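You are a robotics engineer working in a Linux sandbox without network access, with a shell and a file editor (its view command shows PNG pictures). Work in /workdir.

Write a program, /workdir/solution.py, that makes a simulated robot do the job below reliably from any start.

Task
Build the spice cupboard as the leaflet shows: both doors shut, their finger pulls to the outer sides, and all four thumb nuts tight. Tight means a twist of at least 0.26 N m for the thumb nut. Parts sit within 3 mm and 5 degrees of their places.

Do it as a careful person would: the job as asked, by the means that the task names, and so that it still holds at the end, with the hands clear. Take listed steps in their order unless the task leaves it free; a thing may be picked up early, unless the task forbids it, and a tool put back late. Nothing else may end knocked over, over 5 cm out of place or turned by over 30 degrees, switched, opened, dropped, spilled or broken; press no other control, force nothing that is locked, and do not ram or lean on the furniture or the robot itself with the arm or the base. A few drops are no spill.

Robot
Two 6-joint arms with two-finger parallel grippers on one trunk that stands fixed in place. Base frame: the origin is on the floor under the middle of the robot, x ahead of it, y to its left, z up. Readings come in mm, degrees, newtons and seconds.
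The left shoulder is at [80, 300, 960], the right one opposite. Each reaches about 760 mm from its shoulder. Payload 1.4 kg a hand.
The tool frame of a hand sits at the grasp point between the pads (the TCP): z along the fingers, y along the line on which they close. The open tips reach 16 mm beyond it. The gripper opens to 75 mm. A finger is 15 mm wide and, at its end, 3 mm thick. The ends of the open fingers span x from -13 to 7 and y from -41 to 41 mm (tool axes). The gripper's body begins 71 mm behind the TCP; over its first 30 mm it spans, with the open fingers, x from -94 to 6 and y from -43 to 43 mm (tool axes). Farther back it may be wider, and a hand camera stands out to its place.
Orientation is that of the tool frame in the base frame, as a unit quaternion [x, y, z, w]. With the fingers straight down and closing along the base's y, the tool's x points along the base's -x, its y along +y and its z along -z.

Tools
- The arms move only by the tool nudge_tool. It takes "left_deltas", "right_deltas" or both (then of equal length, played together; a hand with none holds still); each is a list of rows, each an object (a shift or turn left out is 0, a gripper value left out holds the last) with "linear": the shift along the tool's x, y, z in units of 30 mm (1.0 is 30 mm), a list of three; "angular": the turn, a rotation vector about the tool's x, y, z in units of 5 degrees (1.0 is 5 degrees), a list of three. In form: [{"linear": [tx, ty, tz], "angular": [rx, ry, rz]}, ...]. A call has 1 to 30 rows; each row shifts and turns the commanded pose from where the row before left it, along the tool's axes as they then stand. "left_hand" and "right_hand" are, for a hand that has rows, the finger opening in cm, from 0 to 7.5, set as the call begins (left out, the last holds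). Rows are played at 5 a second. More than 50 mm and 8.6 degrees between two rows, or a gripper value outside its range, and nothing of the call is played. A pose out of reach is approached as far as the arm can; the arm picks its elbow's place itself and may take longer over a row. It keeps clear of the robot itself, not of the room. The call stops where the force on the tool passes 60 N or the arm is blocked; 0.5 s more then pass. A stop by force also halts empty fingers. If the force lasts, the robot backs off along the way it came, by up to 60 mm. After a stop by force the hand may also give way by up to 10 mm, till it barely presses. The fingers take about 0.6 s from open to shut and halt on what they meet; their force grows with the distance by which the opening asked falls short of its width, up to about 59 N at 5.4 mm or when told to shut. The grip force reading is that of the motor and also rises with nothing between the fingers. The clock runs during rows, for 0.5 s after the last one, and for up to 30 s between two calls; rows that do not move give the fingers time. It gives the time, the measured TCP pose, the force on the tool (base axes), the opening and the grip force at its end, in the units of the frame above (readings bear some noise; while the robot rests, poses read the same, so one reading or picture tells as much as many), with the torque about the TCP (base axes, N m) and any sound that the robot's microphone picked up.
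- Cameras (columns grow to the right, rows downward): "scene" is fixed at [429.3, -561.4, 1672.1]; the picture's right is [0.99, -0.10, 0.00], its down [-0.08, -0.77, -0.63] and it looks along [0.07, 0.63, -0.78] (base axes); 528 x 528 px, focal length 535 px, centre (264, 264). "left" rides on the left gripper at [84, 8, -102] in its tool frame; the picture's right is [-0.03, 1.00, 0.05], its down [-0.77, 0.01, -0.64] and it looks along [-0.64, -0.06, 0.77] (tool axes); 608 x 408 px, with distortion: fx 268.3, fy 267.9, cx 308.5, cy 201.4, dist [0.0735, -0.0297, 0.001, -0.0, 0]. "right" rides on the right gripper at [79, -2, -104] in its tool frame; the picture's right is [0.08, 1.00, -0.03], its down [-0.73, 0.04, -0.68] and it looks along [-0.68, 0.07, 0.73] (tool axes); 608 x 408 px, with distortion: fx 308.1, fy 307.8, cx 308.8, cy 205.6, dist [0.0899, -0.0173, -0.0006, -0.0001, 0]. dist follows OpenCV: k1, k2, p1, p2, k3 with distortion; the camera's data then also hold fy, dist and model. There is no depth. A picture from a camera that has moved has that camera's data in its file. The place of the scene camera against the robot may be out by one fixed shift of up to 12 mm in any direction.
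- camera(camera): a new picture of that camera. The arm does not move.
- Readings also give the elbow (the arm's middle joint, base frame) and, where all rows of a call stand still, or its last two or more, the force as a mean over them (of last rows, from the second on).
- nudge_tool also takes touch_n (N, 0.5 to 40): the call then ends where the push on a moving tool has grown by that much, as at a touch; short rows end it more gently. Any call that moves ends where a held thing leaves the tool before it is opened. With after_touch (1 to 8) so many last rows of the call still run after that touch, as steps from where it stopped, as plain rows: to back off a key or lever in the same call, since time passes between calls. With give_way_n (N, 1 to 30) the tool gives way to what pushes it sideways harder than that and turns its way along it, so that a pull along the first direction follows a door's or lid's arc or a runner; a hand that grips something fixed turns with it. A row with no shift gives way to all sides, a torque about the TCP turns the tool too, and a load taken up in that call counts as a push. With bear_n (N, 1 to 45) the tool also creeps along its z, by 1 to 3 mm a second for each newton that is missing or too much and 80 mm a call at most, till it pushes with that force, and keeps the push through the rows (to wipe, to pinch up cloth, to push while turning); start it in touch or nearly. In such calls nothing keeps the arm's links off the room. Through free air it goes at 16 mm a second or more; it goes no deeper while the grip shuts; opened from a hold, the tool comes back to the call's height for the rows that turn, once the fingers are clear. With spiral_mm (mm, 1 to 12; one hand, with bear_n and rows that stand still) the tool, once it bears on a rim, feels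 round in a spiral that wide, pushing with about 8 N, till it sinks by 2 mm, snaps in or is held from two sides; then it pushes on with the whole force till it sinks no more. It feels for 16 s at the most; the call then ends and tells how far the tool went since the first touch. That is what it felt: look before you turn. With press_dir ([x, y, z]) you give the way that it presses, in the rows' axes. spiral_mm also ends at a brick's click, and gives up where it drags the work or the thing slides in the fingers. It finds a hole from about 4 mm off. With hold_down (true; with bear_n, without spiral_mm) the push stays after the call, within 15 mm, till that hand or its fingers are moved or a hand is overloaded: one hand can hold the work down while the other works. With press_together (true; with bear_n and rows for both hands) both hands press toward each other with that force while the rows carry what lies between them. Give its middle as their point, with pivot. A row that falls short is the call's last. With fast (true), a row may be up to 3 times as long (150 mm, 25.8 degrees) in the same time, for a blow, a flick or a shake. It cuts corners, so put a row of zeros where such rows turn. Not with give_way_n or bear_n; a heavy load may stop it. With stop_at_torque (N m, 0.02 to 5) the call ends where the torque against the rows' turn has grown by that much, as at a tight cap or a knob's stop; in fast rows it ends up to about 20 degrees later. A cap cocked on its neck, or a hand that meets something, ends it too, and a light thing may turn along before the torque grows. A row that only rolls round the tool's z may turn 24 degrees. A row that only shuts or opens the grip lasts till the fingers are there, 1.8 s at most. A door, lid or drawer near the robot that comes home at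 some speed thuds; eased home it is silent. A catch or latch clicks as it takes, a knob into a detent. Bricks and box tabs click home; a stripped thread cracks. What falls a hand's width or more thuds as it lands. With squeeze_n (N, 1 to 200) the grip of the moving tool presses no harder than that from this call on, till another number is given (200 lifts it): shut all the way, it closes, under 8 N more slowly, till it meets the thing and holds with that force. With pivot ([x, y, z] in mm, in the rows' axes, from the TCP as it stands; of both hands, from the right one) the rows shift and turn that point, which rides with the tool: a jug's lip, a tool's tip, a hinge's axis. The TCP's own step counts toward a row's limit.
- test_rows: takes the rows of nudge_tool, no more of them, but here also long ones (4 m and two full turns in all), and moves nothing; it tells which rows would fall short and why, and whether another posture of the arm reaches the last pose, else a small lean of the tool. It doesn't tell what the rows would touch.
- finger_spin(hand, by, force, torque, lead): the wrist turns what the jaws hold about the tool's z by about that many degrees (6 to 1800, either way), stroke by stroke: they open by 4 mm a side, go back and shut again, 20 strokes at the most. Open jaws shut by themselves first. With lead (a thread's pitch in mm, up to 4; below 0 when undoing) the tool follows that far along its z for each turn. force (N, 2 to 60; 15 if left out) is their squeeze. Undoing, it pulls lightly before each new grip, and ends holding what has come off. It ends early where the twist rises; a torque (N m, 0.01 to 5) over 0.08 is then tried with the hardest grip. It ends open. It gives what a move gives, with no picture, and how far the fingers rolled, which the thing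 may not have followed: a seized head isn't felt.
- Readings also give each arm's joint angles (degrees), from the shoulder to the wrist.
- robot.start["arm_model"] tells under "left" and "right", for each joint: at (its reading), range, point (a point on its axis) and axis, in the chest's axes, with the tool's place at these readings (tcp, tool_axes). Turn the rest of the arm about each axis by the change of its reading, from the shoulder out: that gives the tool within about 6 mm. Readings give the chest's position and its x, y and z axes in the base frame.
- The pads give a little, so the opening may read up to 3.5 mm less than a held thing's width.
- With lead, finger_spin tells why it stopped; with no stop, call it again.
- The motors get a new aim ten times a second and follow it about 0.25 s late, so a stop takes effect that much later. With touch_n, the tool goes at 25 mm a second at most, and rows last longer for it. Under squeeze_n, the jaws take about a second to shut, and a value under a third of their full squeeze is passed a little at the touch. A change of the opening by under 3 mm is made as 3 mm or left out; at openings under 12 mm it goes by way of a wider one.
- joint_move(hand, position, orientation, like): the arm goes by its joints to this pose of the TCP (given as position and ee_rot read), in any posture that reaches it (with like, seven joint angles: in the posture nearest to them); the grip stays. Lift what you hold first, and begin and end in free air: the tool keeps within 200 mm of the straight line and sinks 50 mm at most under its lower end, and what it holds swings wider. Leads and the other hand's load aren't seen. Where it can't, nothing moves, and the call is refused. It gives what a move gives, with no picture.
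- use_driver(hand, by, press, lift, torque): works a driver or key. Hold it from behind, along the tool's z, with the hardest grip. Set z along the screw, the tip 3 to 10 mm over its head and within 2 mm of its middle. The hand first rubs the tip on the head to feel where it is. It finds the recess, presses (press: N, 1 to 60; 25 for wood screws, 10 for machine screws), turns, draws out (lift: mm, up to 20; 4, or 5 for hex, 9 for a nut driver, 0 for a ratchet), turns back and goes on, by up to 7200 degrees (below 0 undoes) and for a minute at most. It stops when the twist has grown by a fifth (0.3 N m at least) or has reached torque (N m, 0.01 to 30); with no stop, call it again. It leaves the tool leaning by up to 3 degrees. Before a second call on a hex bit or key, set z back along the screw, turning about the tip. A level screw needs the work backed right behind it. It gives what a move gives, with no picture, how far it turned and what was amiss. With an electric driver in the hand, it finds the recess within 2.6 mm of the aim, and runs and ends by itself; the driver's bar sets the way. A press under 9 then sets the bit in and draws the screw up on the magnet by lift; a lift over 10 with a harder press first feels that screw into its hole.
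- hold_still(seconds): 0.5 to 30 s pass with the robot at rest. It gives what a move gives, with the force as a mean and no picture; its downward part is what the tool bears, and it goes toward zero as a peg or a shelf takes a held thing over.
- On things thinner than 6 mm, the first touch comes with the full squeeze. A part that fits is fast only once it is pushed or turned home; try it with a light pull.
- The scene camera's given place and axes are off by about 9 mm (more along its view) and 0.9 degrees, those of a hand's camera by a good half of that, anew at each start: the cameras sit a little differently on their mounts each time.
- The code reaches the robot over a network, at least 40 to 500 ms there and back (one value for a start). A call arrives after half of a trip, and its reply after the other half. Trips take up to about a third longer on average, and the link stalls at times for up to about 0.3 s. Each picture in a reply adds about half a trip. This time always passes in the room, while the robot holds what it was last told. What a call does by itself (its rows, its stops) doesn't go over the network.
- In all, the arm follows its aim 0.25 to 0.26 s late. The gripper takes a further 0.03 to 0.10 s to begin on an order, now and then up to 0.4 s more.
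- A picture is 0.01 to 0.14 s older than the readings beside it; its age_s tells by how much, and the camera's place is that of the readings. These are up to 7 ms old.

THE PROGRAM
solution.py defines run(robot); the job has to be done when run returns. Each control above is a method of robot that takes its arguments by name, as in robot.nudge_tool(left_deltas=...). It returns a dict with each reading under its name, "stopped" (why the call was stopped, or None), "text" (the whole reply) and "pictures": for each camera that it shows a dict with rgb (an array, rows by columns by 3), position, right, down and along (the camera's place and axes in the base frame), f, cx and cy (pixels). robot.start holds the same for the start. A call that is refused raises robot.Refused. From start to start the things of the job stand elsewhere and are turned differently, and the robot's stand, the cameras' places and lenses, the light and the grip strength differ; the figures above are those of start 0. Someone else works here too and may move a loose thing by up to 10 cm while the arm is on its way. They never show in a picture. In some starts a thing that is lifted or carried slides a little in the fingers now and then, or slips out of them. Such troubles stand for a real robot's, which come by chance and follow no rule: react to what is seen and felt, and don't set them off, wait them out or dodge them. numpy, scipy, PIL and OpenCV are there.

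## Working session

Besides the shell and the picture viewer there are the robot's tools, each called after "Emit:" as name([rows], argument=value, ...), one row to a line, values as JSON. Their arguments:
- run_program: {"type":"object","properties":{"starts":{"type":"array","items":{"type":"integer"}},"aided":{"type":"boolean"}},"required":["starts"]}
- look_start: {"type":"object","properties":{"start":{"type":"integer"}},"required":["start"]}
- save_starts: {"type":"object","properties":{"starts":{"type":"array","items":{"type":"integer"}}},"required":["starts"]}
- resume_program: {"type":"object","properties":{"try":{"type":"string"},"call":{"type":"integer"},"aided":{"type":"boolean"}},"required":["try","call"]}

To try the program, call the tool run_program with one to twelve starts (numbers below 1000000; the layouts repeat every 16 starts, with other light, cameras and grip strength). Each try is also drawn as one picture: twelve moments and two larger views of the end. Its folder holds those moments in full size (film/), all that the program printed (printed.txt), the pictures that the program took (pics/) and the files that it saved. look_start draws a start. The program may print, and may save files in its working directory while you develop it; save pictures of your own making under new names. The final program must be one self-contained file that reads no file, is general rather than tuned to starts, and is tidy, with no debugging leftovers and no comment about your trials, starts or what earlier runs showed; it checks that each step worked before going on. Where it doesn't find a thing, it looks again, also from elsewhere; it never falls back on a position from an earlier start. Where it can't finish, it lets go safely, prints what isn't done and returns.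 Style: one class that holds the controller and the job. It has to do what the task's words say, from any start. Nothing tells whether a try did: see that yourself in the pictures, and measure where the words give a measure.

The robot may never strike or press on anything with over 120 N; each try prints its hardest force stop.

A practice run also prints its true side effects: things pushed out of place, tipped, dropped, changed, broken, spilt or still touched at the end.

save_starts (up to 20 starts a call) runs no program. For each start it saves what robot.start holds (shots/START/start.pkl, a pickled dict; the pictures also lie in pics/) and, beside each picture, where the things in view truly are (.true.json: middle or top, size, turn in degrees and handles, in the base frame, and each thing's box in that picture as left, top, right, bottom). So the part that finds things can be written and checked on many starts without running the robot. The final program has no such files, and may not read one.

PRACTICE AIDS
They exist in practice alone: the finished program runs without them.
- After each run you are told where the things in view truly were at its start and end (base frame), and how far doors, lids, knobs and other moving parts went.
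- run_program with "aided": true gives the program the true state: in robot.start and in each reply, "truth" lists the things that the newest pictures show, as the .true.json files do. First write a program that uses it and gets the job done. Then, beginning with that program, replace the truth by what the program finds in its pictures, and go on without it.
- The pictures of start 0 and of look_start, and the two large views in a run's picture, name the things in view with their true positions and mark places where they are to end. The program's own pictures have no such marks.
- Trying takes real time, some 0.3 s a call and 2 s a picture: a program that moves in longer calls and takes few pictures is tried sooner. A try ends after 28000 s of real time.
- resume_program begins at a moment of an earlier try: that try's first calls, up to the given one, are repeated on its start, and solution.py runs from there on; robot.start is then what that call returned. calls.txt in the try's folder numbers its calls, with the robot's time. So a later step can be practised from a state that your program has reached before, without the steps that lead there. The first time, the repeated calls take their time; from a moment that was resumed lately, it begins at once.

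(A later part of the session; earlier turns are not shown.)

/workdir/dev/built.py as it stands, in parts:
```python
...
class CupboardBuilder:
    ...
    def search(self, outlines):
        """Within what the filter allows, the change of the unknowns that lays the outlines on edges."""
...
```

Emit:
run_program(starts=[78,77,76,75,69,65], aided=true)

```text
start 78: the program ran to its end; ended at 1151 s after 527 calls; force stops 0; side effects: none; picture: runs/018_start78/film.png
truly, at the start (base frame, mm): double track middle [445.0, 610.0, 743.0], turned -77.0 degrees; short plank middle [242.0, 521.0, 773.0], turned -153.0 degrees; short plank middle [261.0, 484.0, 773.0], turned 26.0 degrees; short plank middle [279.0, 447.0, 773.0], turned -153.0 degrees; notched shelf middle [315.0, 158.0, 749.0], turned 109.0 degrees; short plank middle [298.0, 411.0, 773.0], turned -153.0 degrees; long plank middle [369.0, 504.0, 773.0], turned 121.0 degrees; long plank middle [406.0, 526.0, 773.0], turned 121.0 degrees; cabinet top middle [679.0, -56.0, 764.0], turned -164.0 degrees; sliding door middle [204.0, 597.0, 806.0], turned 27.0 degrees; sliding door middle [222.0, 560.0, 806.0], turned 27.0 degrees; corner post middle [467.0, -25.0, 810.0], turned 98.0 degrees; hanging rail middle [578.0, 625.0, 750.0], turned 79.0 degrees; corner post middle [475.0, -82.0, 810.0], turned 98.0 degrees; corner post middle [483.0, -138.0, 810.0], turned 98.0 degrees; corner post middle [491.0, -194.0, 810.0], turned 98.0 degrees
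truly, at the end (base frame, mm): double track middle [448.0, 243.0, 768.0], turned 104.0 degrees; short plank middle [524.0, 142.0, 793.0], turned -165.0 degrees; short plank middle [246.0, 506.0, 773.0], turned 23.0 degrees; short plank middle [262.0, 468.0, 773.0], turned -157.0 degrees; notched shelf middle [474.0, 512.0, 787.0], turned -165.0 degrees; short plank middle [466.0, 370.0, 793.0], turned -165.0 degrees; long plank middle [367.0, 504.0, 773.0], turned 121.0 degrees; long plank middle [542.0, 268.0, 793.0], turned -76.0 degrees; cabinet top middle [679.0, -56.0, 764.0], turned -164.0 degrees; sliding door middle [199.0, 615.0, 806.0], turned 23.0 degrees; sliding door middle [215.0, 577.0, 806.0], turned 23.0 degrees; corner post middle [513.0, 382.0, 827.0], turned 102.0 degrees; hanging rail middle [599.0, 631.0, 750.0], turned 88.0 degrees; corner post middle [419.0, 357.0, 827.0], turned -166.0 degrees; corner post middle [572.0, 154.0, 827.0], turned -165.0 degrees; corner post middle [476.0, 130.0, 827.0], turned 104.0 degrees

start 77: the program ran to its end; ended at 2493 s after 1072 calls; force stops 0; side effects: the hand isn't clear of sc top; picture: runs/018_start77/film.png
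truly, at the start (base frame, mm): double track middle [520.0, 395.0, 738.0], turned -86.0 degrees; short plank middle [251.0, 387.0, 768.0], turned -166.0 degrees; short plank middle [260.0, 348.0, 768.0], turned -166.0 degrees; short plank middle [269.0, 309.0, 768.0], turned -166.0 degrees; notched shelf middle [304.0, -39.0, 745.0], turned 109.0 degrees; short plank middle [279.0, 269.0, 768.0], turned -166.0 degrees; long plank middle [393.0, 342.0, 768.0], turned 110.0 degrees; long plank middle [433.0, 356.0, 768.0], turned 110.0 degrees; cabinet top middle [690.0, -284.0, 762.0], turned -122.0 degrees; sliding door middle [231.0, 469.0, 800.0], turned 14.0 degrees; sliding door middle [240.0, 429.0, 800.0], turned 14.0 degrees; corner post middle [419.0, -202.0, 804.0], turned 7.0 degrees; hanging rail middle [668.0, 434.0, 746.0], turned 68.0 degrees; corner post middle [427.0, -257.0, 804.0], turned 98.0 degrees; corner post middle [435.0, -312.0, 804.0], turned -174.0 degrees; corner post middle [444.0, -367.0, 804.0], turned 98.0 degrees
truly, at the end (base frame, mm): double track middle [450.0, 49.0, 763.0], turned -79.0 degrees; short plank middle [520.0, -56.0, 856.0], turned -169.0 degrees; notched shelf middle [506.0, 59.0, 829.0], turned -79.0 degrees; short plank middle [520.0, -55.0, 787.0], turned 11.0 degrees; cabinet top middle [498.0, 58.0, 896.0], turned -79.0 degrees; sliding door middle [438.0, 100.0, 823.0], turned -79.0 degrees; sliding door middle [463.0, -2.0, 823.0], turned 101.0 degrees; hanging rail middle [546.0, 66.0, 909.0], turned -79.0 degrees; corner post middle [429.0, 162.0, 820.0], turned 101.0 degrees; corner post middle [567.0, -47.0, 820.0], turned -169.0 degrees; corner post middle [472.0, -65.0, 820.0], turned -169.0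 degrees; thumb nut middle [523.0, 180.0, 905.0], turned 135.0 degrees; thumb nut middle [372.0, -274.0, 759.0], turned 107.0 degrees; thumb nut middle [362.0, -333.0, 759.0], turned -174.0 degrees; thumb nut middle [376.0, -392.0, 759.0], turned -83.0 degrees; cabinet base middle [498.0, 58.0, 825.0], turned -79.0 degrees

start 76: the program ran to its end; ended at 2722 s after 1056 calls; force stops 0; side effects: none; picture: runs/018_start76/film.png
truly, at the start (base frame, mm): double track middle [470.0, 527.0, 736.0], turned -91.0 degrees; short plank middle [225.0, 474.0, 766.0], turned -159.0 degrees; short plank middle [240.0, 436.0, 766.0], turned -160.0 degrees; short plank middle [254.0, 397.0, 766.0], turned -160.0 degrees; notched shelf middle [308.0, 112.0, 743.0], turned -93.0 degrees; short plank middle [268.0, 359.0, 766.0], turned -160.0 degrees; long plank middle [332.0, 463.0, 766.0], turned 97.0 degrees; long plank middle [375.0, 469.0, 766.0], turned 97.0 degrees; cabinet top middle [663.0, -147.0, 760.0], turned -51.0 degrees; sliding door middle [196.0, 554.0, 800.0], turned 20.0 degrees; sliding door middle [210.0, 515.0, 800.0], turned 20.0 degrees; corner post middle [478.0, -112.0, 803.0], turned 87.0 degrees; hanging rail middle [549.0, 555.0, 744.0], turned 79.0 degrees; corner post middle [475.0, -168.0, 803.0], turned 87.0 degrees; corner post middle [473.0, -225.0, 803.0], turned 87.0 degrees; corner post middle [470.0, -281.0, 803.0], turned 87.0 degrees
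truly, at the end (base frame, mm): double track middle [437.0, 159.0, 762.0], turned 102.0 degrees; cabinet top middle [485.0, 168.0, 896.0], turned -78.0 degrees; sliding door middle [425.0, 210.0, 822.0], turned -79.0 degrees; sliding door middle [451.0, 109.0, 822.0], turned 101.0 degrees; hanging rail middle [534.0, 178.0, 910.0], turned -79.0 degrees; corner post middle [460.0, 45.0, 820.0], turned 103.0 degrees; thumb nut middle [509.0, 293.0, 905.0], turned 26.0 degrees; thumb nut middle [403.0, -166.0, 758.0], turned 164.0 degrees; thumb nut middle [419.0, -229.0, 758.0], turned 23.0 degrees; thumb nut middle [408.0, -267.0, 758.0], turned -106.0 degrees; cabinet base middle [484.0, 169.0, 825.0], turned -78.0 degrees; cupboard leaflet middle [726.0, 254.0, 849.0], turned -77.0 degrees; long plank holder middle [352.0, 466.0, 741.0], turned -83.0 degrees; plank holder middle [233.0, 454.0, 741.0], turned -70.0 degrees; post board middle [440.0, -193.0, 741.0], turned -92.0 degrees; cork block middle [530.0, -509.0, 765.0], turned -114.0 degrees

start 75: the program ran to its end; ended at 3817 s after 1477 calls; force stops 2, the hardest at 70 N; side effects: none; picture: runs/018_start75/film.png
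truly, at the start (base frame, mm): double track middle [573.0, 509.0, 730.0], turned -81.0 degrees; short plank middle [329.0, 505.0, 761.0], turned 177.0 degrees; short plank middle [327.0, 463.0, 761.0], turned 177.0 degrees; short plank middle [325.0, 421.0, 761.0], turned 177.0 degrees; notched shelf middle [352.0, 200.0, 737.0], turned 84.0 degrees; short plank middle [323.0, 379.0, 761.0], turned 177.0 degrees; long plank middle [452.0, 487.0, 761.0], turned 107.0 degrees; long plank middle [494.0, 500.0, 761.0], turned 107.0 degrees; cabinet top middle [678.0, -209.0, 753.0], turned 167.0 degrees; sliding door middle [333.0, 592.0, 796.0], turned -3.0 degrees; sliding door middle [331.0, 550.0, 796.0], turned -3.0 degrees; corner post middle [393.0, -91.0, 799.0], turned 93.0 degrees; hanging rail middle [646.0, 524.0, 738.0], turned -67.0 degrees; corner post middle [396.0, -149.0, 799.0], turned 93.0 degrees; corner post middle [400.0, -207.0, 799.0], turned 93.0 degrees; corner post middle [403.0, -265.0, 799.0], turned 91.0 degrees
truly, at the end (base frame, mm): double track middle [462.0, 155.0, 759.0], turned 97.0 degrees; short plank middle [534.0, 42.0, 853.0], turned -173.0 degrees; short plank middle [533.0, 42.0, 781.0], turned -173.0 degrees; short plank middle [531.0, 378.0, 729.0], turned 119.0 degrees; notched shelf middle [529.0, 162.0, 825.0], turned -83.0 degrees; short plank middle [506.0, 281.0, 853.0], turned -173.0 degrees; long plank middle [570.0, 168.0, 781.0], turned 97.0 degrees; cabinet top middle [520.0, 162.0, 895.0], turned -83.0 degrees; sliding door middle [383.0, 185.0, 737.0], turned -83.0 degrees; sliding door middle [507.0, 110.0, 763.0], turned 97.0 degrees; corner post middle [556.0, 287.0, 816.0], turned -173.0 degrees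; hanging rail middle [570.0, 168.0, 909.0], turned -83.0 degrees; corner post middle [584.0, 48.0, 816.0], turned 97.0 degrees; corner post middle [456.0, 275.0, 816.0], turned -173.0 degrees; corner post middle [484.0, 36.0, 816.0], turned -83.0 degrees; thumb nut middle [555.0, 286.0, 904.0], turned 173.0 degrees

start 69: the program ran to its end; ended at 4777 s after 1724 calls; force stops 0; side effects: none; picture: runs/018_start69/film.png
truly, at the start (base frame, mm): double track middle [375.0, 255.0, 746.0], turned -71.0 degrees; short plank middle [225.0, 440.0, 777.0], turned -167.0 degrees; short plank middle [235.0, 398.0, 777.0], turned -167.0 degrees; short plank middle [245.0, 357.0, 777.0], turned -167.0 degrees; notched shelf middle [330.0, 126.0, 753.0], turned 115.0 degrees; short plank middle [255.0, 316.0, 777.0], turned -167.0 degrees; long plank middle [340.0, 505.0, 777.0], turned 118.0 degrees; long plank middle [380.0, 526.0, 777.0], turned 118.0 degrees; cabinet top middle [564.0, -101.0, 770.0], turned -70.0 degrees; sliding door middle [205.0, 525.0, 811.0], turned 13.0 degrees; sliding door middle [215.0, 484.0, 811.0], turned 13.0 degrees; corner post middle [414.0, -70.0, 815.0], turned -70.0 degrees; hanging rail middle [583.0, 545.0, 754.0], turned -21.0 degrees; corner post middle [433.0, -126.0, 815.0], turned 109.0 degrees; corner post middle [453.0, -181.0, 815.0], turned 21.0 degrees; corner post middle [472.0, -236.0, 815.0], turned 109.0 degrees
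truly, at the end (base frame, mm): double track middle [447.0, 195.0, 780.0], turned -75.0 degrees; short plank middle [470.0, 285.0, 771.0], turned 129.0 degrees; short plank middle [520.0, 89.0, 870.0], turned -165.0 degrees; short plank middle [520.0, 89.0, 797.0], turned 15.0 degrees; notched shelf middle [499.0, 209.0, 842.0], turned -76.0 degrees; cabinet top middle [489.0, 206.0, 911.0], turned -75.0 degrees; sliding door middle [423.0, 246.0, 832.0], turned -76.0 degrees; sliding door middle [368.0, 119.0, 752.0], turned 108.0 degrees; hanging rail middle [540.0, 219.0, 926.0], turned -76.0 degrees; corner post middle [569.0, 102.0, 832.0], turned 104.0 degrees; corner post middle [410.0, 312.0, 832.0], turned 106.0 degrees; corner post middle [471.0, 76.0, 832.0], turned 104.0 degrees; thumb nut middle [508.0, 337.0, 921.0], turned 104.0 degrees; thumb nut middle [569.0, 102.0, 921.0], turned -37.0 degrees; thumb nut middle [410.0, 311.0, 918.0], turned -129.0 degrees; thumb nut middle [471.0, 77.0, 918.0], turned 50.0 degrees

start 65: the program ran to its end; ended at 3812 s after 1493 calls; force stops 0; side effects: none; picture: runs/018_start65/film.png
truly, at the start (base frame, mm): double track middle [600.0, 339.0, 731.0], turned -90.0 degrees; short plank middle [358.0, 383.0, 763.0], turned 175.0 degrees; short plank middle [355.0, 339.0, 763.0], turned 175.0 degrees; short plank middle [351.0, 295.0, 763.0], turned 175.0 degrees; notched shelf middle [334.0, 3.0, 738.0], turned 95.0 degrees; short plank middle [347.0, 251.0, 763.0], turned 175.0 degrees; long plank middle [482.0, 362.0, 763.0], turned 74.0 degrees; long plank middle [527.0, 349.0, 763.0], turned 74.0 degrees; cabinet top middle [611.0, -419.0, 755.0], turned 64.0 degrees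; sliding door middle [366.0, 475.0, 799.0], turned -5.0 degrees; sliding door middle [362.0, 431.0, 799.0], turned -5.0 degrees; corner post middle [496.0, -224.0, 803.0], turned 73.0 degrees; hanging rail middle [641.0, 341.0, 739.0], turned -91.0 degrees; corner post middle [481.0, -283.0, 803.0], turned 76.0 degrees; corner post middle [466.0, -342.0, 803.0], turned 76.0 degrees; corner post middle [451.0, -401.0, 803.0], turned 76.0 degrees
truly, at the end (base frame, mm): double track middle [465.0, 8.0, 758.0], turned 87.0 degrees; short plank middle [510.0, -121.0, 860.0], turned 177.0 degrees; notched shelf middle [526.0, 5.0, 831.0], turned -93.0 degrees; short plank middle [510.0, -121.0, 784.0], turned 177.0 degrees; long plank middle [634.0, -13.0, 735.0], turned -92.0 degrees; cabinet top middle [518.0, 6.0, 903.0], turned -93.0 degrees; sliding door middle [466.0, 65.0, 823.0], turned -93.0 degrees; sliding door middle [465.0, -49.0, 823.0], turned 87.0 degrees; hanging rail middle [571.0, 2.0, 919.0], turned -93.0 degrees; corner post middle [563.0, -123.0, 821.0], turned 89.0 degrees; corner post middle [471.0, 134.0, 821.0], turned 177.0 degrees; corner post middle [458.0, -118.0, 821.0], turned 87.0 degrees; thumb nut middle [563.0, -123.0, 913.0], turned 30.0 degrees; thumb nut middle [458.0, -118.0, 910.0], turned 32.0 degrees; plank holder middle [356.0, 361.0, 736.0], turned -95.0 degrees; cork block middle [334.0, -581.0, 760.0], turned -99.0 degrees
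```

```bash
cd /workdir && cat > sm.py <<'EOF'
"""one line a step"""
import sys,glob,re
for a in sys.argv[1:]:
  for d in sorted(glob.glob('runs/'+(a.replace('_','_start') if '_' in a else a+'_')+'*')):
    o=[]
    for l in open(d+'/log.txt'):
        w=l.split()
        if l.startswith('  !'):
            if w[2]!='None':o.append('!'+w[1]+':'+w[2])
            continue
        if 'Error' in l and not l.startswith(' '):o.append('\n   '+l.strip()[:90]);continue
        if len(w)<4 or not l.startswith('['):continue
        n=w[0][1:];t=w[3]
        if t=='STEP':o.append('| %s%s@%s'%(w[4],w[5][:3],n))
        elif t=='PLAN':o.append(w[-4][0]+('%+.0f'%float(w[-1]) if float(w[-1]) else ''))
        elif t=='PASS':o.append('>')
        elif t=='TROUBLE':o.append('{%s %s}'%(n,' '.join(w[4:]).replace('the ','')[:34]))
        elif t=='REPORT' and w[4]=='ENTRY':o.append('e%.0f'%float(w[6]))
        elif t=='MISFIT':o.append('m%.1f'%float(w[-1]))
        elif t=='NOTE':o.append('<'+' '.join(w[4:])+'>')
        elif t=='TRUTH':
            m=re.search(r'\[([^\[\]]*)\]\)',l)
            if not m:o.append('T?')
            else:
                v=[round(float(x)) for x in m.group(1).split(',')]
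                if max(map(abs,v))>3:o.append('T'+str(v).replace(' ',''))
        elif t=='END':o.append('END '+' '.join(w[:3]))
    print(d[5:],*o)
EOF
python sm.py 018
```

```text
018_start65 | 0pos@39 l e6 m0.4 | 1pos@72 r e6 m0.5 | 2pos@109 r e2 e4 m1.4 | 3pos@169 r e8 m0.3 | 4lon@199 l > > e8 m0.6 | 5sho@265 l > > e5 m1.4 | 6sho@330 l e7 m1.0 | 7tra@363 l+6 e2 e6 m7.0 | 8she@414 l+12 e6 m1.0 | 9lon@452 l > e-6 e-2 e-2 e-2 e-3 e-3 e6 minf T[-2,0,-76] | 10sho@621 l > e9 m0.6 | 11sho@666 l e6 m1.6 | 12doo@698 l > > e7 m4.7 | 13doo@765 l e6 m1.3 | 14top@805 r+30 e10 m1.3 | 15rai@851 l-18 > e2 e7 m2.0 | 16nut@923 l e6 m3.2 !1051:stopped !1060:stopped | 17nut@1092 r e9 m3.1 !1204:stopped !1221:stopped !1230:stopped T? | 18nut@1255 r e12 m0.3 !1352:stopped T[105,-5,-2] | 19nut@1373 r e2 e7 m0.5 !1467:stopped T? END [1493 3812s cpu194]
018_start69 | 0pos@39 l e8 m0.8 | 1pos@71 l e6 m2.3 T[0,-1,4] | 2pos@114 l e9 m0.5 | 3pos@151 r e6 m0.7 | 4lon@186 l e8 m1.2 | 5sho@220 l > e7 m62.8 | 6sho@270 l e12 m63.7 T[2,-61,-26] | 7tra@317 l > > e10 m6.3 T[0,-1,7] | 8she@386 l+6 e7 m1.8 | 9lon@420 l e6 m5.1 | 10sho@461 l > e12 m1.9 | 11sho@513 l > > e9 m0.9 | 12doo@570 l e-1 e-2 e-1 e-0 e-1 e-1 e0 e-1 {712 door does not go in} e-0 e-0 e-1 e-1 e-0 e1 e7 m7.8 T[-90,-22,-82] | 13doo@829 l e2 e1 e2 e2 e2 e1 e1 e1 {972 door does not go in} e2 e1 e1 e2 e10 m1.1 | 14top@1046 l-12 e8 m1.1 T[0,-1,-4] | 15rai@1083 l e10 m2.2 | 16nut@1120 l e6 m3.8 !1231:stopped T? | 17nut@1253 r e7 m4.3 !1400:stopped !1426:stopped T? | 18nut@1450 l e2 e2 e10 m1.6 !1568:stopped !1573:stopped !1579:stopped T? | 19nut@1599 r e10 m1.6 T? END [1724 4777s cpu208]
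018_start75 | 0pos@39 l e7 m0.4 | 1pos@75 l e5 m0.6 | 2pos@112 l e10 m0.6 | 3pos@148 r e6 m0.2 | 4lon@190 l > e5 m0.9 | 5sho@249 l e10 m1.9 | 6sho@284 l !305:stopped e-1 e-2 e-11 e-6 e-11 e5 m48.7 T[25,98,-53] | 7tra@410 l-6 e9 m10.3 | 8she@448 l-6 e9 m1.4 | 9lon@483 l > > e8 m2.9 | 10sho@546 l e10 m0.8 | 11sho@581 l e8 m0.9 | 12doo@612 l e8 m13.4 T[4,7,-1] | 13doo@651 l e1 e1 e5 m24.3 T[-71,-22,-77] | 14top@722 r e7 m2.0 | 15rai@768 l-30 e8 m2.5 | 16nut@813 l e2 e2 e8 m2.9 T? | 17nut@985 r e8 m3.6 !1179:stopped T? | 18nut@1225 l e8 m0.3 T? | 19nut@1337 r e8 m1.1 !1400:stopped !1462:stopped T? END [1477 3817s cpu171]
018_start76 | 0pos@39 l e7 m0.5 | 1pos@76 l e7 m0.6 | 2pos@118 l e2 e8 m0.8 | 3pos@166 r e6 m0.5 | 4lon@212 l e7 m1.5 | 5sho@252 l > e7 m0.7 | 6sho@299 l > e5 m1.0 | 7tra@350 l e6 m4.0 | 8she@390 l e8 m0.9 | 9lon@423 l e9 m1.4 | 10sho@461 l > e4 m0.7 | 11sho@511 l > > e9 m0.7 | 12doo@569 l > > e8 m1.4 | 13doo@637 l e8 m4.5 | 14top@669 l-12 e8 m2.4 | 15rai@712 l e12 m2.0 | 16nut@756 l e7 m4.0 !856:stopped !862:stopped !868:stopped !948:stopped 
   RuntimeError: a nut does not get tight END [1056 2722s cpu141]
018_start77 | 0pos@39 l e7 m1.0 | 1pos@68 r e10 m0.5 | 2pos@98 l e8 m0.5 | 3pos@137 r e9 m0.6 | 4lon@169 l e7 m0.9 | 5sho@204 l > e8 m0.7 | 6sho@247 l > e7 m0.8 | 7tra@296 l e3 e2 e-0 e8 m1.1 | 8she@377 r-6 e7 m1.0 | 9lon@408 l e8 m0.5 | 10sho@443 l > e-0 e9 m0.5 | 11sho@503 l > e5 m0.8 | 12doo@549 l > > e6 m2.1 | 13doo@618 l e5 m3.0 | 14top@656 r e9 m1.5 | 15rai@700 l+6 e8 m2.1 | 16nut@743 l e8 m3.2 !867:stopped !872:stopped 
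   RuntimeError: a nut does not get tight END [1072 2493s cpu140]
018_start78 | 0pos@39 l e7 m1.7 | 1pos@81 l e10 m0.3 | 2pos@119 l e9 m0.3 | 3pos@152 l e9 m0.5 | 4lon@195 l e11 m1.0 | 5sho@233 l e5 m0.6 | 6sho@272 l e8 m2.4 | 7tra@308 l e2 e2 e2 e7 m1.6 | 8she@396 l {408 shelf did not come between fingers} l-6 {426 shelf did not come between fingers} !441:stopped !442:stopped {481 no shelf was found} {527 no shelf was found} 
   RuntimeError: no shelf was found END [527 1150s cpu103]
```

View /workdir/runs/018_start76/film.png

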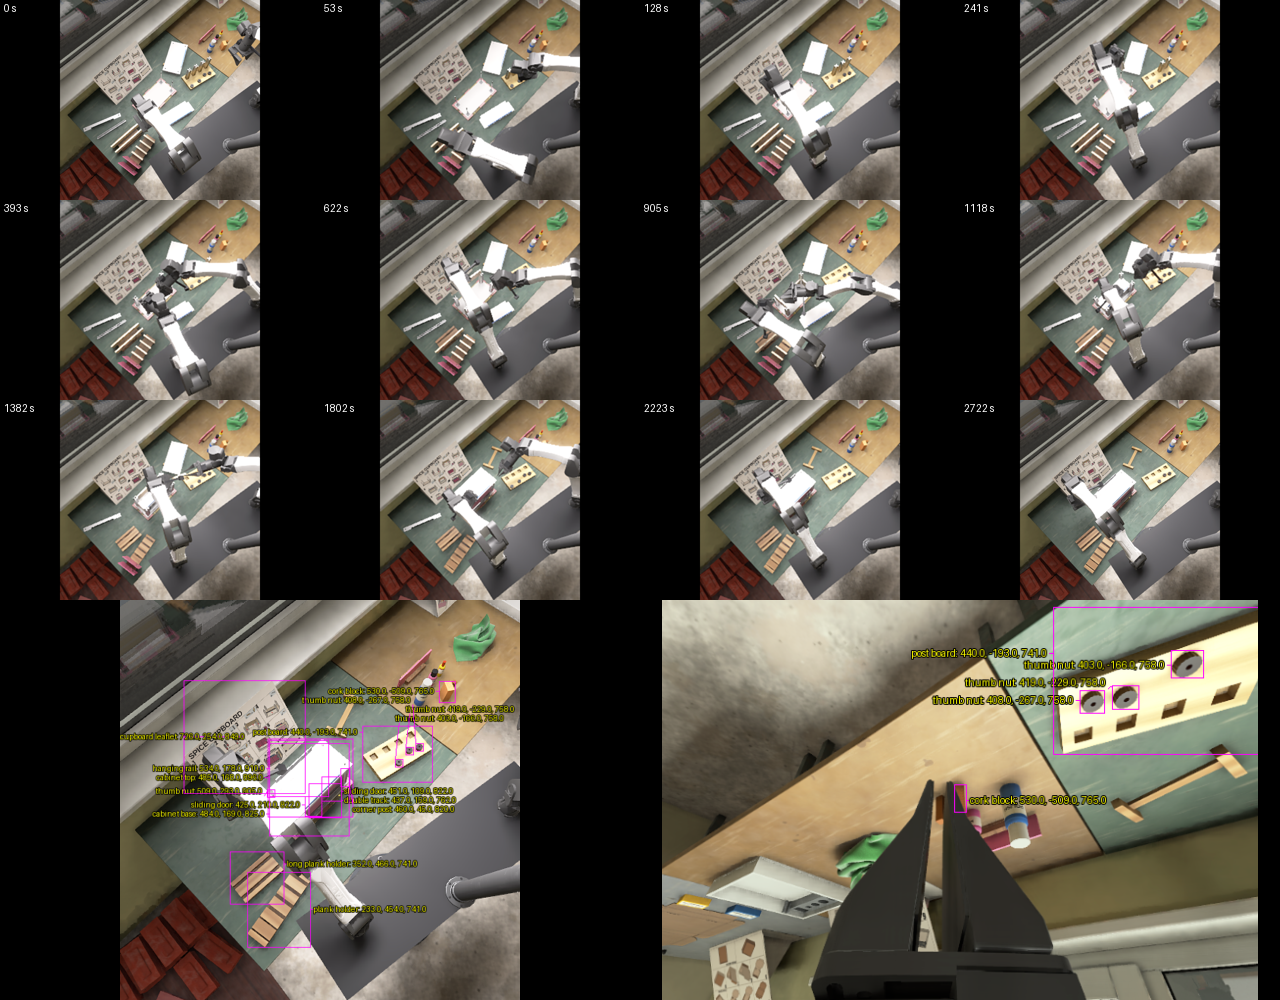

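```bash
cd /workdir && for d in runs/018*; do echo $d $(stat -c %y $d/s0001.pkl | cut -c12-19) $(stat -c %y $d/log.txt | cut -c12-19) $(stat -c %y $d/film.png | cut -c12-19); done; cd runs/018_start69; for f in $(ls c*.pkl | awk 'NR%4==1'); do echo -n "$f $(stat -c %y $f | cut -c12-19); "; done; echo; cd ..; cat 018_start76/printed.txt | tail -5; grep -h '^  !' 018_start*/log.txt | cut -d' ' -f5- | sed 's/[0-9.]\+/N/g' | sort | uniq -c | cut -c1-330; ps aux --sort=-%cpu | head -4 | cut -c1-200; du -sh 018_start69
```

```text
runs/018_start65 00:09:32 01:58:51 00:00:00
runs/018_start69 00:10:16 02:58:59 00:00:00
runs/018_start75 00:09:24 02:21:36 00:00:00
runs/018_start76 00:09:24 01:22:39 00:00:00
runs/018_start77 00:09:32 01:21:44 00:00:00
runs/018_start78 00:10:15 00:32:35 00:00:00
c0039.pkl 00:12:05; c0114.pkl 00:15:37; c0186.pkl 00:18:26; c0270.pkl 00:21:55; c0386.pkl 00:29:46; c0461.pkl 00:33:12; c0570.pkl 00:38:31; c0847.pkl 01:18:25; c1083.pkl 01:47:59; c1162.pkl 01:59:38; c1450.pkl 02:31:04; c1619.pkl 02:44:20; 
      1 None ["right hand out of reach, approached as far as the arm can: row N (row N: the arm can't take that pose from this posture; short by N mm and N degrees)"]
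      1 None ['heard: thud', 'stops so far: N, the hardest at N N']
      1 None ['heard: thud']
      1 None ['left hand out of reach, approached as far as the arm can: row N (row N: joint N at its end (N is at the shoulder); short by N mm and N degrees)']
    928 None ['stops so far: N, the hardest at N N']
      2 stopped in row N (left hand): the force on the tool passed its limit at N N (the readings are from after the stop); the commanded pose is now the measured one ['stops so far: N, the hardest at N N', 'stopped in row N (left hand): the force on the tool passed its limit at N N (the readings are from after the stop); the co
     17 stopped in row N (left hand): the held thing left the tool; the commanded pose is now the measured one ['stopped in row N (left hand): the held thing left the tool; the commanded pose is now the measured one']
      2 stopped in row N (left hand): the held thing left the tool; the commanded pose is now the measured one ['stops so far: N, the hardest at N N', 'stopped in row N (left hand): the held thing left the tool; the commanded pose is now the measured one']
      4 stopped in row N (right hand): the held thing left the tool; the commanded pose is now the measured one ['stopped in row N (right hand): the held thing left the tool; the commanded pose is now the measured one']
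USER       PID %CPU %MEM    VSZ   RSS TTY      STAT START   TIME COMMAND
agent     5908  4.0  0.0   5844  3128 ?        S    03:25   0:00 bash /dev/fd/3
root         1  0.3  0.3  66348 13788 ?        S<Ll Jan04   1:19 /process_api --firecracker-init --addr 0.0.0.0:2024 --max-ws-buffer-size 32768 --block-local-connections --log-vsock-port 5002 --contro
620M	018_start69
```

```bash
cd /workdir && grep -E 'SCREW|STROKE|NUT over|TWIST|^  !' runs/018_start76/log.txt | sed 's/cpu[0-9]*//' | cut -c1-150 | head -75
```

```text
[795 2126s ] SCREW left 180.0 10.000000000000012
[803 2157s ] STROKE 24.1 [0.1, 0.1, 0.04] [-3.5, -0.1, -0.6] [ 0.8   0.25  1.53 -0.1  -0.51 -0.65]
[807 2172s ] STROKE 24.1 [-0.07, 0.18, 0.06] [-4.8, 0.6, 0.3] [ 1.06  0.36 -1.35 -0.23 -0.39 -0.69]
[811 2186s ] STROKE 24.1 [-0.04, 0.1, 0.04] [-2.9, -0.6, 0.4] [ 0.87  0.39  0.01 -0.21 -0.5  -0.57]
[815 2201s ] STROKE 24.1 [-0.03, 0.11, 0.08] [-8.5, -0.1, 0.6] [ 3.22  0.18 -0.11 -0.18 -0.63 -0.7 ]
[819 2216s ] STROKE 24.1 [0.0, 0.18, 0.05] [3.5, -1.2, 2.4] [ 1.37  0.48 -0.53 -0.29 -0.96 -0.55]
[823 2231s ] STROKE 24.1 [-0.1, 0.23, 0.09] [7.7, -0.1, 3.6] [ 0.05  0.92 -0.27 -0.34 -1.11 -0.47]
[827 2245s ] STROKE 24.1 [-0.15, 0.32, 0.09] [10.2, -0.5, 3.9] [-0.24  0.85  0.47 -0.39 -1.02 -0.28]
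[831 2260s ] STROKE 24.1 [-0.03, 0.23, 0.06] [-5.6, -0.3, 0.2] [ 2.28  0.75  0.93 -0.15 -1.15 -0.59]
[836 2278s ] STROKE 24.1 [-0.06, 0.06, 0.04] [-8.2, -1.3, -0.1] [-0.73  0.24  1.53  0.03 -1.39 -0.62]
[840 2293s ] STROKE 24.1 [-0.06, 0.17, 0.07] [4.4, -0.7, 3.1] [ 0.72  0.69 -1.58 -0.58 -0.56 -0.52]
[844 2307s ] STROKE 24.1 [-0.13, 0.05, 0.06] [6.2, 0.0, 3.3] [ 2.27  0.71 -0.3  -0.42 -1.24 -0.66]
[848 2322s ] STROKE 24.1 [-0.02, -0.18, 0.09] [-9.2, 0.0, 0.1] [ 1.87  0.66  0.29 -0.22 -1.19 -0.44]
[852 2337s ] STROKE 24.5 [0.02, -0.01, 0.31] [-4.6, -0.9, -0.5] [ 4.85  0.51  1.76 -0.39 -0.75 -2.09]
  ! 856 stopped in row 18 (left hand): the held thing left the tool; the commanded pose is now the measured one ['stopped in row 18 (left hand): the h
[856 2350s ] STROKE 0.0 [0.0, -0.02, 0.0] [2.0, 0.6, -0.5] [ -9.08  17.67   1.66 -12.6   -4.63 -56.04]
  ! 862 stopped in row 17 (left hand): the held thing left the tool; the commanded pose is now the measured one ['stopped in row 17 (left hand): the h
[862 2370s ] STROKE 0.0 [-0.03, -0.05, 0.02] [-0.3, -0.2, -0.6] [ -9.96  16.99   1.1  -13.23  -4.29 -59.22]
  ! 868 stopped in row 19 (left hand): the held thing left the tool; the commanded pose is now the measured one ['stopped in row 19 (left hand): the h
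[868 2390s ] STROKE 0.0 [-0.05, -0.02, -0.04] [-0.6, 0.1, -1.3] [-10.14  15.91   0.71 -11.52  -3.79 -48.28]
[874 2410s ] STROKE 24.1 [-0.01, -0.03, 0.28] [-4.9, -0.6, 0.2] [ 3.23 -1.01  1.29 -0.16  0.39 -1.81]
[877 2417s ] NUT over seat 1.570513861417794 [([508.0, 293.0, 905.0], 113.0, 0), ([403.0, -166.0, 758.0], 164.0, 0)]
[879 2420s ] TWIST 2.0 -0.3520327234616951 [0.0, 0.06, 0.22] [-0.3, 0.4, 1.2]
[880 2422s ] TWIST 4.0 -1.2194983165666171 [0.1, 0.62, 0.4] [2.8, -0.1, 1.7]
[881 2422s ] TWIST 6.0 -2.977082543083341 [0.12, 0.57, 0.38] [1.6, -1.0, 2.5]
[882 2424s ] TWIST 8.0 -4.852731671704398 [0.24, 0.53, 0.45] [2.8, -1.4, 1.4]
[883 2425s ] TWIST 10.0 -6.580710314470299 [0.27, 0.76, 0.54] [-0.4, -1.6, 0.9]
[884 2426s ] TWIST 12.0 -8.390709017127548 [0.27, 0.35, 0.57] [-2.3, -1.0, 1.4]
[885 2427s ] TWIST 14.0 -10.45148140050081 [0.26, 0.47, 0.56] [-0.3, -0.7, 1.9]
[886 2428s ] TWIST 16.0 -12.33631078322005 [0.35, 0.72, 0.63] [-0.8, -2.0, 0.4]
[887 2429s ] TWIST 18.0 -14.023479523762592 [0.23, 0.67, 0.62] [-0.4, -1.6, 0.7]
[888 2430s ] TWIST 20.0 -15.967900795418089 [0.37, 0.83, 0.77] [10.4, -1.8, 3.9]
[889 2431s ] TWIST 22.0 -17.77412587541937 [0.17, 0.62, 0.77] [1.3, -2.6, 0.1]
[890 2432s ] TWIST 24.0 -19.45085469330414 [0.12, 0.67, 0.66] [1.1, -1.6, 1.6]
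[891 2434s ] TWIST 26.0 -21.24022189163317 [0.31, 0.27, 0.82] [8.1, -2.0, 2.6]
[892 2435s ] TWIST 28.0 -23.008245493035762 [0.36, 0.55, 0.88] [7.6, -3.3, 1.7]
[893 2436s ] TWIST 29.999999999999996 -24.95552673883869 [0.35, 0.33, 0.94] [2.3, -1.3, 0.5]
[894 2437s ] TWIST 32.0 -26.717553274673744 [0.41, 0.67, 0.96] [0.8, -1.3, 1.8]
[895 2439s ] TWIST 34.0 -28.46698806088929 [0.23, 0.41, 0.89] [-1.1, -2.5, 0.2]
[896 2440s ] TWIST 36.0 -30.541743350819118 [0.4, 0.39, 1.03] [6.6, -2.8, 2.8]
[897 2441s ] TWIST 38.0 -32.06824076787212 [0.25, 0.22, 0.88] [2.3, -1.9, 1.5]
[898 2442s ] TWIST 40.0 -34.15790403144438 [0.36, 0.27, 0.9] [3.3, -3.2, 0.4]
[899 2444s ] TWIST 42.0 -35.791296480966885 [0.21, 0.8, 0.93] [10.8, -2.5, 4.0]
[900 2445s ] TWIST 44.0 -37.603669911774524 [0.05, 0.53, 0.97] [4.7, -1.6, -0.4]
[901 2446s ] TWIST 46.0 -39.138763541417774 [0.27, 0.39, 0.96] [-6.1, -1.9, -0.3]
[902 2447s ] TWIST 48.0 -40.87931144486125 [0.1, 0.25, 1.04] [1.0, -1.8, -1.5]
[907 2460s ] STROKE 24.1 [0.0, -0.09, 0.18] [-7.7, 0.5, -0.1] [ 4.78 -0.71  0.28 -0.37  0.36 -1.7 ]
[911 2474s ] STROKE 24.1 [-0.12, 0.04, 0.25] [3.9, 0.9, 1.5] [ 3.59 -0.68  0.9  -0.29 -0.23 -1.46]
[914 2481s ] NUT over seat 1.4754213178109694 [([508.0, 293.0, 905.0], 74.0, 0), ([403.0, -166.0, 758.0], 164.0, 0)]
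[916 2484s ] TWIST 2.0 -0.27299173146116784 [0.01, 0.52, 0.27] [5.1, -0.7, 2.6]
[917 2486s ] TWIST 4.0 -0.45545790696590355 [0.15, 0.51, 0.55] [-1.6, -2.5, -0.4]
[918 2487s ] TWIST 6.0 -1.1898601148453078 [0.05, 0.19, 0.67] [7.9, -0.7, 2.4]
[919 2488s ] TWIST 8.0 -2.0770754498783752 [-0.09, 0.18, 0.99] [-5.1, -0.6, 0.2]
[920 2489s ] TWIST 10.0 -3.4260930557980713 [0.0, 0.55, 1.05] [2.2, -1.4, 3.6]
[921 2491s ] TWIST 12.0 -5.242002306051486 [0.02, 0.21, 1.07] [-1.8, -2.3, 0.3]
[922 2492s ] TWIST 14.0 -6.950843315811002 [0.1, 0.21, 1.14] [-2.8, -1.9, -0.5]
[923 2493s ] TWIST 16.0 -8.832720578821696 [0.24, 0.52, 1.19] [1.0, -1.1, 1.7]
[924 2494s ] TWIST 18.0 -10.510348146880629 [0.11, 0.48, 1.28] [-5.6, -1.0, -0.1]
[925 2496s ] TWIST 20.0 -12.478792707839338 [0.08, 0.58, 1.21] [6.5, -1.2, 5.1]
[926 2497s ] TWIST 22.0 -14.062907985487678 [0.26, 0.69, 1.36] [-5.3, -0.7, 0.3]
[927 2498s ] TWIST 24.0 -16.022712206080417 [0.07, 0.61, 1.28] [6.1, -1.8, 3.4]
[928 2499s ] TWIST 26.0 -17.624074453171115 [0.09, 0.5, 1.48] [-1.5, -1.3, -0.2]
[929 2501s ] TWIST 28.0 -19.58514710910076 [0.1, 0.45, 1.4] [-5.0, -1.6, 1.2]
[930 2502s ] TWIST 29.999999999999996 -21.48181824428675 [-0.03, 0.59, 1.38] [5.3, -1.4, 1.5]
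[931 2503s ] TWIST 32.0 -23.693155261446385 [0.11, 0.59, 1.42] [7.3, -2.3, 2.7]
[932 2504s ] TWIST 34.0 -25.774114428054215 [-0.09, 0.37, 1.29] [2.3, -1.8, 2.1]
[933 2506s ] TWIST 36.0 -27.83243141809454 [0.02, 0.47, 1.31] [3.4, -1.5, 1.4]
[934 2507s ] TWIST 38.0 -33.496089066488125 [0.0, 0.48, 0.51] [4.3, -0.6, 1.2]
[935 2508s ] TWIST 40.0 -36.667070191687586 [0.09, 0.69, 0.46] [5.6, -0.4, 2.2]
[936 2509s ] TWIST 42.0 -38.08852020227703 [0.05, 0.39, 0.46] [0.6, -0.8, -0.5]
[937 2510s ] TWIST 44.0 -40.19808060565655 [0.05, 0.5, 0.57] [6.3, -1.6, 0.7]
[938 2512s ] TWIST 46.0 -42.042914362540195 [0.22, 0.75, 0.5] [4.7, -1.5, 2.1]
[939 2513s ] TWIST 48.0 -43.71736539122557 [-0.29, 0.11, 0.51] [-2.0, 0.2, -0.4]
[944 2525s ] STROKE 24.1 [-0.04, -0.09, 0.23] [-1.1, 0.0, 0.8] [ 2.92 -0.6   0.69 -0.23 -0.52 -1.58]
  ! 948 stopped in row 19 (left hand): the held thing left the tool; the commanded pose is now the measured one ['stopped in row 19 (left hand): the h
```

```bash
cd /workdir && ls -la . src dev && wc -l src/* dev/*.py && cat solution.py
```

```text
.:
total 220
drwxr-xr-x 10 agent agent 4096 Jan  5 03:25 .
drwxr-xr-x 22 root  root  4096 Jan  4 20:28 ..
drwxr-xr-x  3 agent agent 4096 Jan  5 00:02 dev
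-rw-r--r--  1 agent agent  274 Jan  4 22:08 lg.sh
-rwxr-xr-x  1 agent agent  129 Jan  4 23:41 par.sh
drwxr-xr-x  2 agent agent 4096 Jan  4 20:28 pics
drwxr-xr-x 65 agent agent 4096 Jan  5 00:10 runs
drwxr-xr-x 18 agent agent 4096 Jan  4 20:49 shots
-rw-r--r--  1 agent agent 1304 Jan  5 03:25 sm.py
-rw-r--r--  1 agent agent  669 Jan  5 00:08 solution.py
drwxr-xr-x  2 agent agent 4096 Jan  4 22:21 src
drwxr-xr-x  2 agent agent 4096 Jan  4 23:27 src_v1
drwxr-xr-x  3 agent agent 4096 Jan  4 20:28 start0
-rw-r--r--  1 agent agent  670 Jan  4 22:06 sv.py
-rw-r--r--  1 agent agent 1662 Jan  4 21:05 t1.py
-rw-r--r--  1 agent agent 1739 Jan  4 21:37 t10.py
-rw-r--r--  1 agent agent  829 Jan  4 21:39 t11.py
-rw-r--r--  1 agent agent 1775 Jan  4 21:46 t12.py
-rw-r--r--  1 agent agent 2039 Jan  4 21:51 t13.py
-rw-r--r--  1 agent agent  982 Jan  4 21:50 t14.py
-rw-r--r--  1 agent agent  292 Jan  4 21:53 t15.py
-rw-r--r--  1 agent agent 1209 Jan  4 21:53 t16.py
-rw-r--r--  1 agent agent  733 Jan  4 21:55 t17.py
-rw-r--r--  1 agent agent 1318 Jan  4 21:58 t18.py
-rw-r--r--  1 agent agent 1449 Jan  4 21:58 t19.py
-rw-r--r--  1 agent agent  570 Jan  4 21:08 t2.py
-rw-r--r--  1 agent agent  331 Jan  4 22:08 t20.py
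-rw-r--r--  1 agent agent  804 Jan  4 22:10 t21.py
-rw-r--r--  1 agent agent 1416 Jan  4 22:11 t22.py
-rw-r--r--  1 agent agent  666 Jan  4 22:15 t23.py
-rw-r--r--  1 agent agent 2070 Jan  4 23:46 t24.py
-rw-r--r--  1 agent agent 1442 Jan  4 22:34 t25.py
-rw-r--r--  1 agent agent  649 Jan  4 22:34 t26.py
-rw-r--r--  1 agent agent  321 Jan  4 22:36 t27.py
-rw-r--r--  1 agent agent 1146 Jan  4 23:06 t28.py
-rw-r--r--  1 agent agent  961 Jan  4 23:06 t29.py
-rw-r--r--  1 agent agent 1020 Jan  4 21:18 t3.py
-rw-r--r--  1 agent agent 2163 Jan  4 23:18 t30.py
-rw-r--r--  1 agent agent 3624 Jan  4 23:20 t31.py
-rw-r--r--  1 agent agent 4496 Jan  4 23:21 t32.py
-rw-r--r--  1 agent agent  631 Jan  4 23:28 t33.py
-rw-r--r--  1 agent agent 1141 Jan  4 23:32 t34.py
-rw-r--r--  1 agent agent  920 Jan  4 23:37 t35.py
-rw-r--r--  1 agent agent  361 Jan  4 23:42 t36.py
-rw-r--r--  1 agent agent  639 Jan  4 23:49 t37.py
-rw-r--r--  1 agent agent 1037 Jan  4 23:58 t38.py
-rw-r--r--  1 agent agent 1247 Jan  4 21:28 t4.py
-rw-r--r--  1 agent agent 1898 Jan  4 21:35 t5.py
-rw-r--r--  1 agent agent 2493 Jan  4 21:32 t6.py
-rw-r--r--  1 agent agent  537 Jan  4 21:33 t7.py
-rw-r--r--  1 agent agent 1599 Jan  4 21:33 t8.py
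-rw-r--r--  1 agent agent  714 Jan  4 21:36 t9.py
drwxr-xr-x  3 agent agent 4096 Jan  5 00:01 v

dev:
total 156
drwxr-xr-x  3 agent agent  4096 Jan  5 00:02 .
drwxr-xr-x 10 agent agent  4096 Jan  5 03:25 ..
drwxr-xr-x  2 agent agent  4096 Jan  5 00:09 __pycache__
-rw-r--r--  1 agent agent 99119 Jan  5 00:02 built.py
-rw-r--r--  1 agent agent   680 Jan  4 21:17 crop.py
-rw-r--r--  1 agent agent   665 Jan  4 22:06 ed.py
-rw-r--r--  1 agent agent  1399 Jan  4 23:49 fake.py
-rw-r--r--  1 agent agent  4455 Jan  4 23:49 hooks.py
-rw-r--r--  1 agent agent  4137 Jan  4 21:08 kin.py
-rw-r--r--  1 agent agent   696 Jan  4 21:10 mont.py
-rw-r--r--  1 agent agent  2011 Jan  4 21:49 off.py
-rw-r--r--  1 agent agent  1263 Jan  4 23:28 replay.py
-rw-r--r--  1 agent agent   400 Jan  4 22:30 sol_job.py

src:
total 124
drwxr-xr-x  2 agent agent  4096 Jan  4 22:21 .
drwxr-xr-x 10 agent agent  4096 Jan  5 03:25 ..
-rw-r--r--  1 agent agent  5446 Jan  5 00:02 00_head.py
-rw-r--r--  1 agent agent 11057 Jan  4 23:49 05_shapes.py
-rw-r--r--  1 agent agent  4451 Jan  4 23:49 07_holds.py
-rw-r--r--  1 agent agent  9080 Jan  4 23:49 10_state.py
-rw-r--r--  1 agent agent 13959 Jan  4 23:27 20_vision.py
-rw-r--r--  1 agent agent 19254 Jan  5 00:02 25_find.py
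-rw-r--r--  1 agent agent 11275 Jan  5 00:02 30_motion.py
-rw-r--r--  1 agent agent  9385 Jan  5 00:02 40_plan.py
-rw-r--r--  1 agent agent 15212 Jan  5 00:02 50_job.py
   151 src/00_head.py
   214 src/05_shapes.py
    80 src/07_holds.py
   190 src/10_state.py
   241 src/20_vision.py
   339 src/25_find.py
   208 src/30_motion.py
   149 src/40_plan.py
   281 src/50_job.py
  1853 dev/built.py
    13 dev/crop.py
    15 dev/ed.py
    25 dev/fake.py
    66 dev/hooks.py
    79 dev/kin.py
    12 dev/mont.py
    31 dev/off.py
    20 dev/replay.py
     9 dev/sol_job.py
  3976 total
import sys;sys.path.insert(0,'/workdir/dev')
from hooks import *
def job(c):
    n=int(os.getcwd().split('start')[-1].split('_')[0])%16
    c.target={14:.6,13:1.0,12:3}.get(n,.6)
    if not hasattr(c,'i'):c.survey();c.i=0;c.checkpoint('survey',24);c.memory=8
    while c.i<len(STEPS):
        kind,place=STEPS[c.i];c.say('STEP',c.i,kind);c.step(kind,place);c.i+=1
        goal=carry(c.where(c.base)@c.sized(place),[SHAPES[kind].middle*c.scale])[0]
        t=sorted(c.truth(kind),key=lambda t:np.linalg.norm(t[0]-goal))[:1]
        c.say('TRUTH',kind,*[(p-goal,y,ti) for p,y,ti in t]);c.checkpoint('done',4)
    for h in SIDE:c.park(h)
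def run(robot):harness(robot,job)
```

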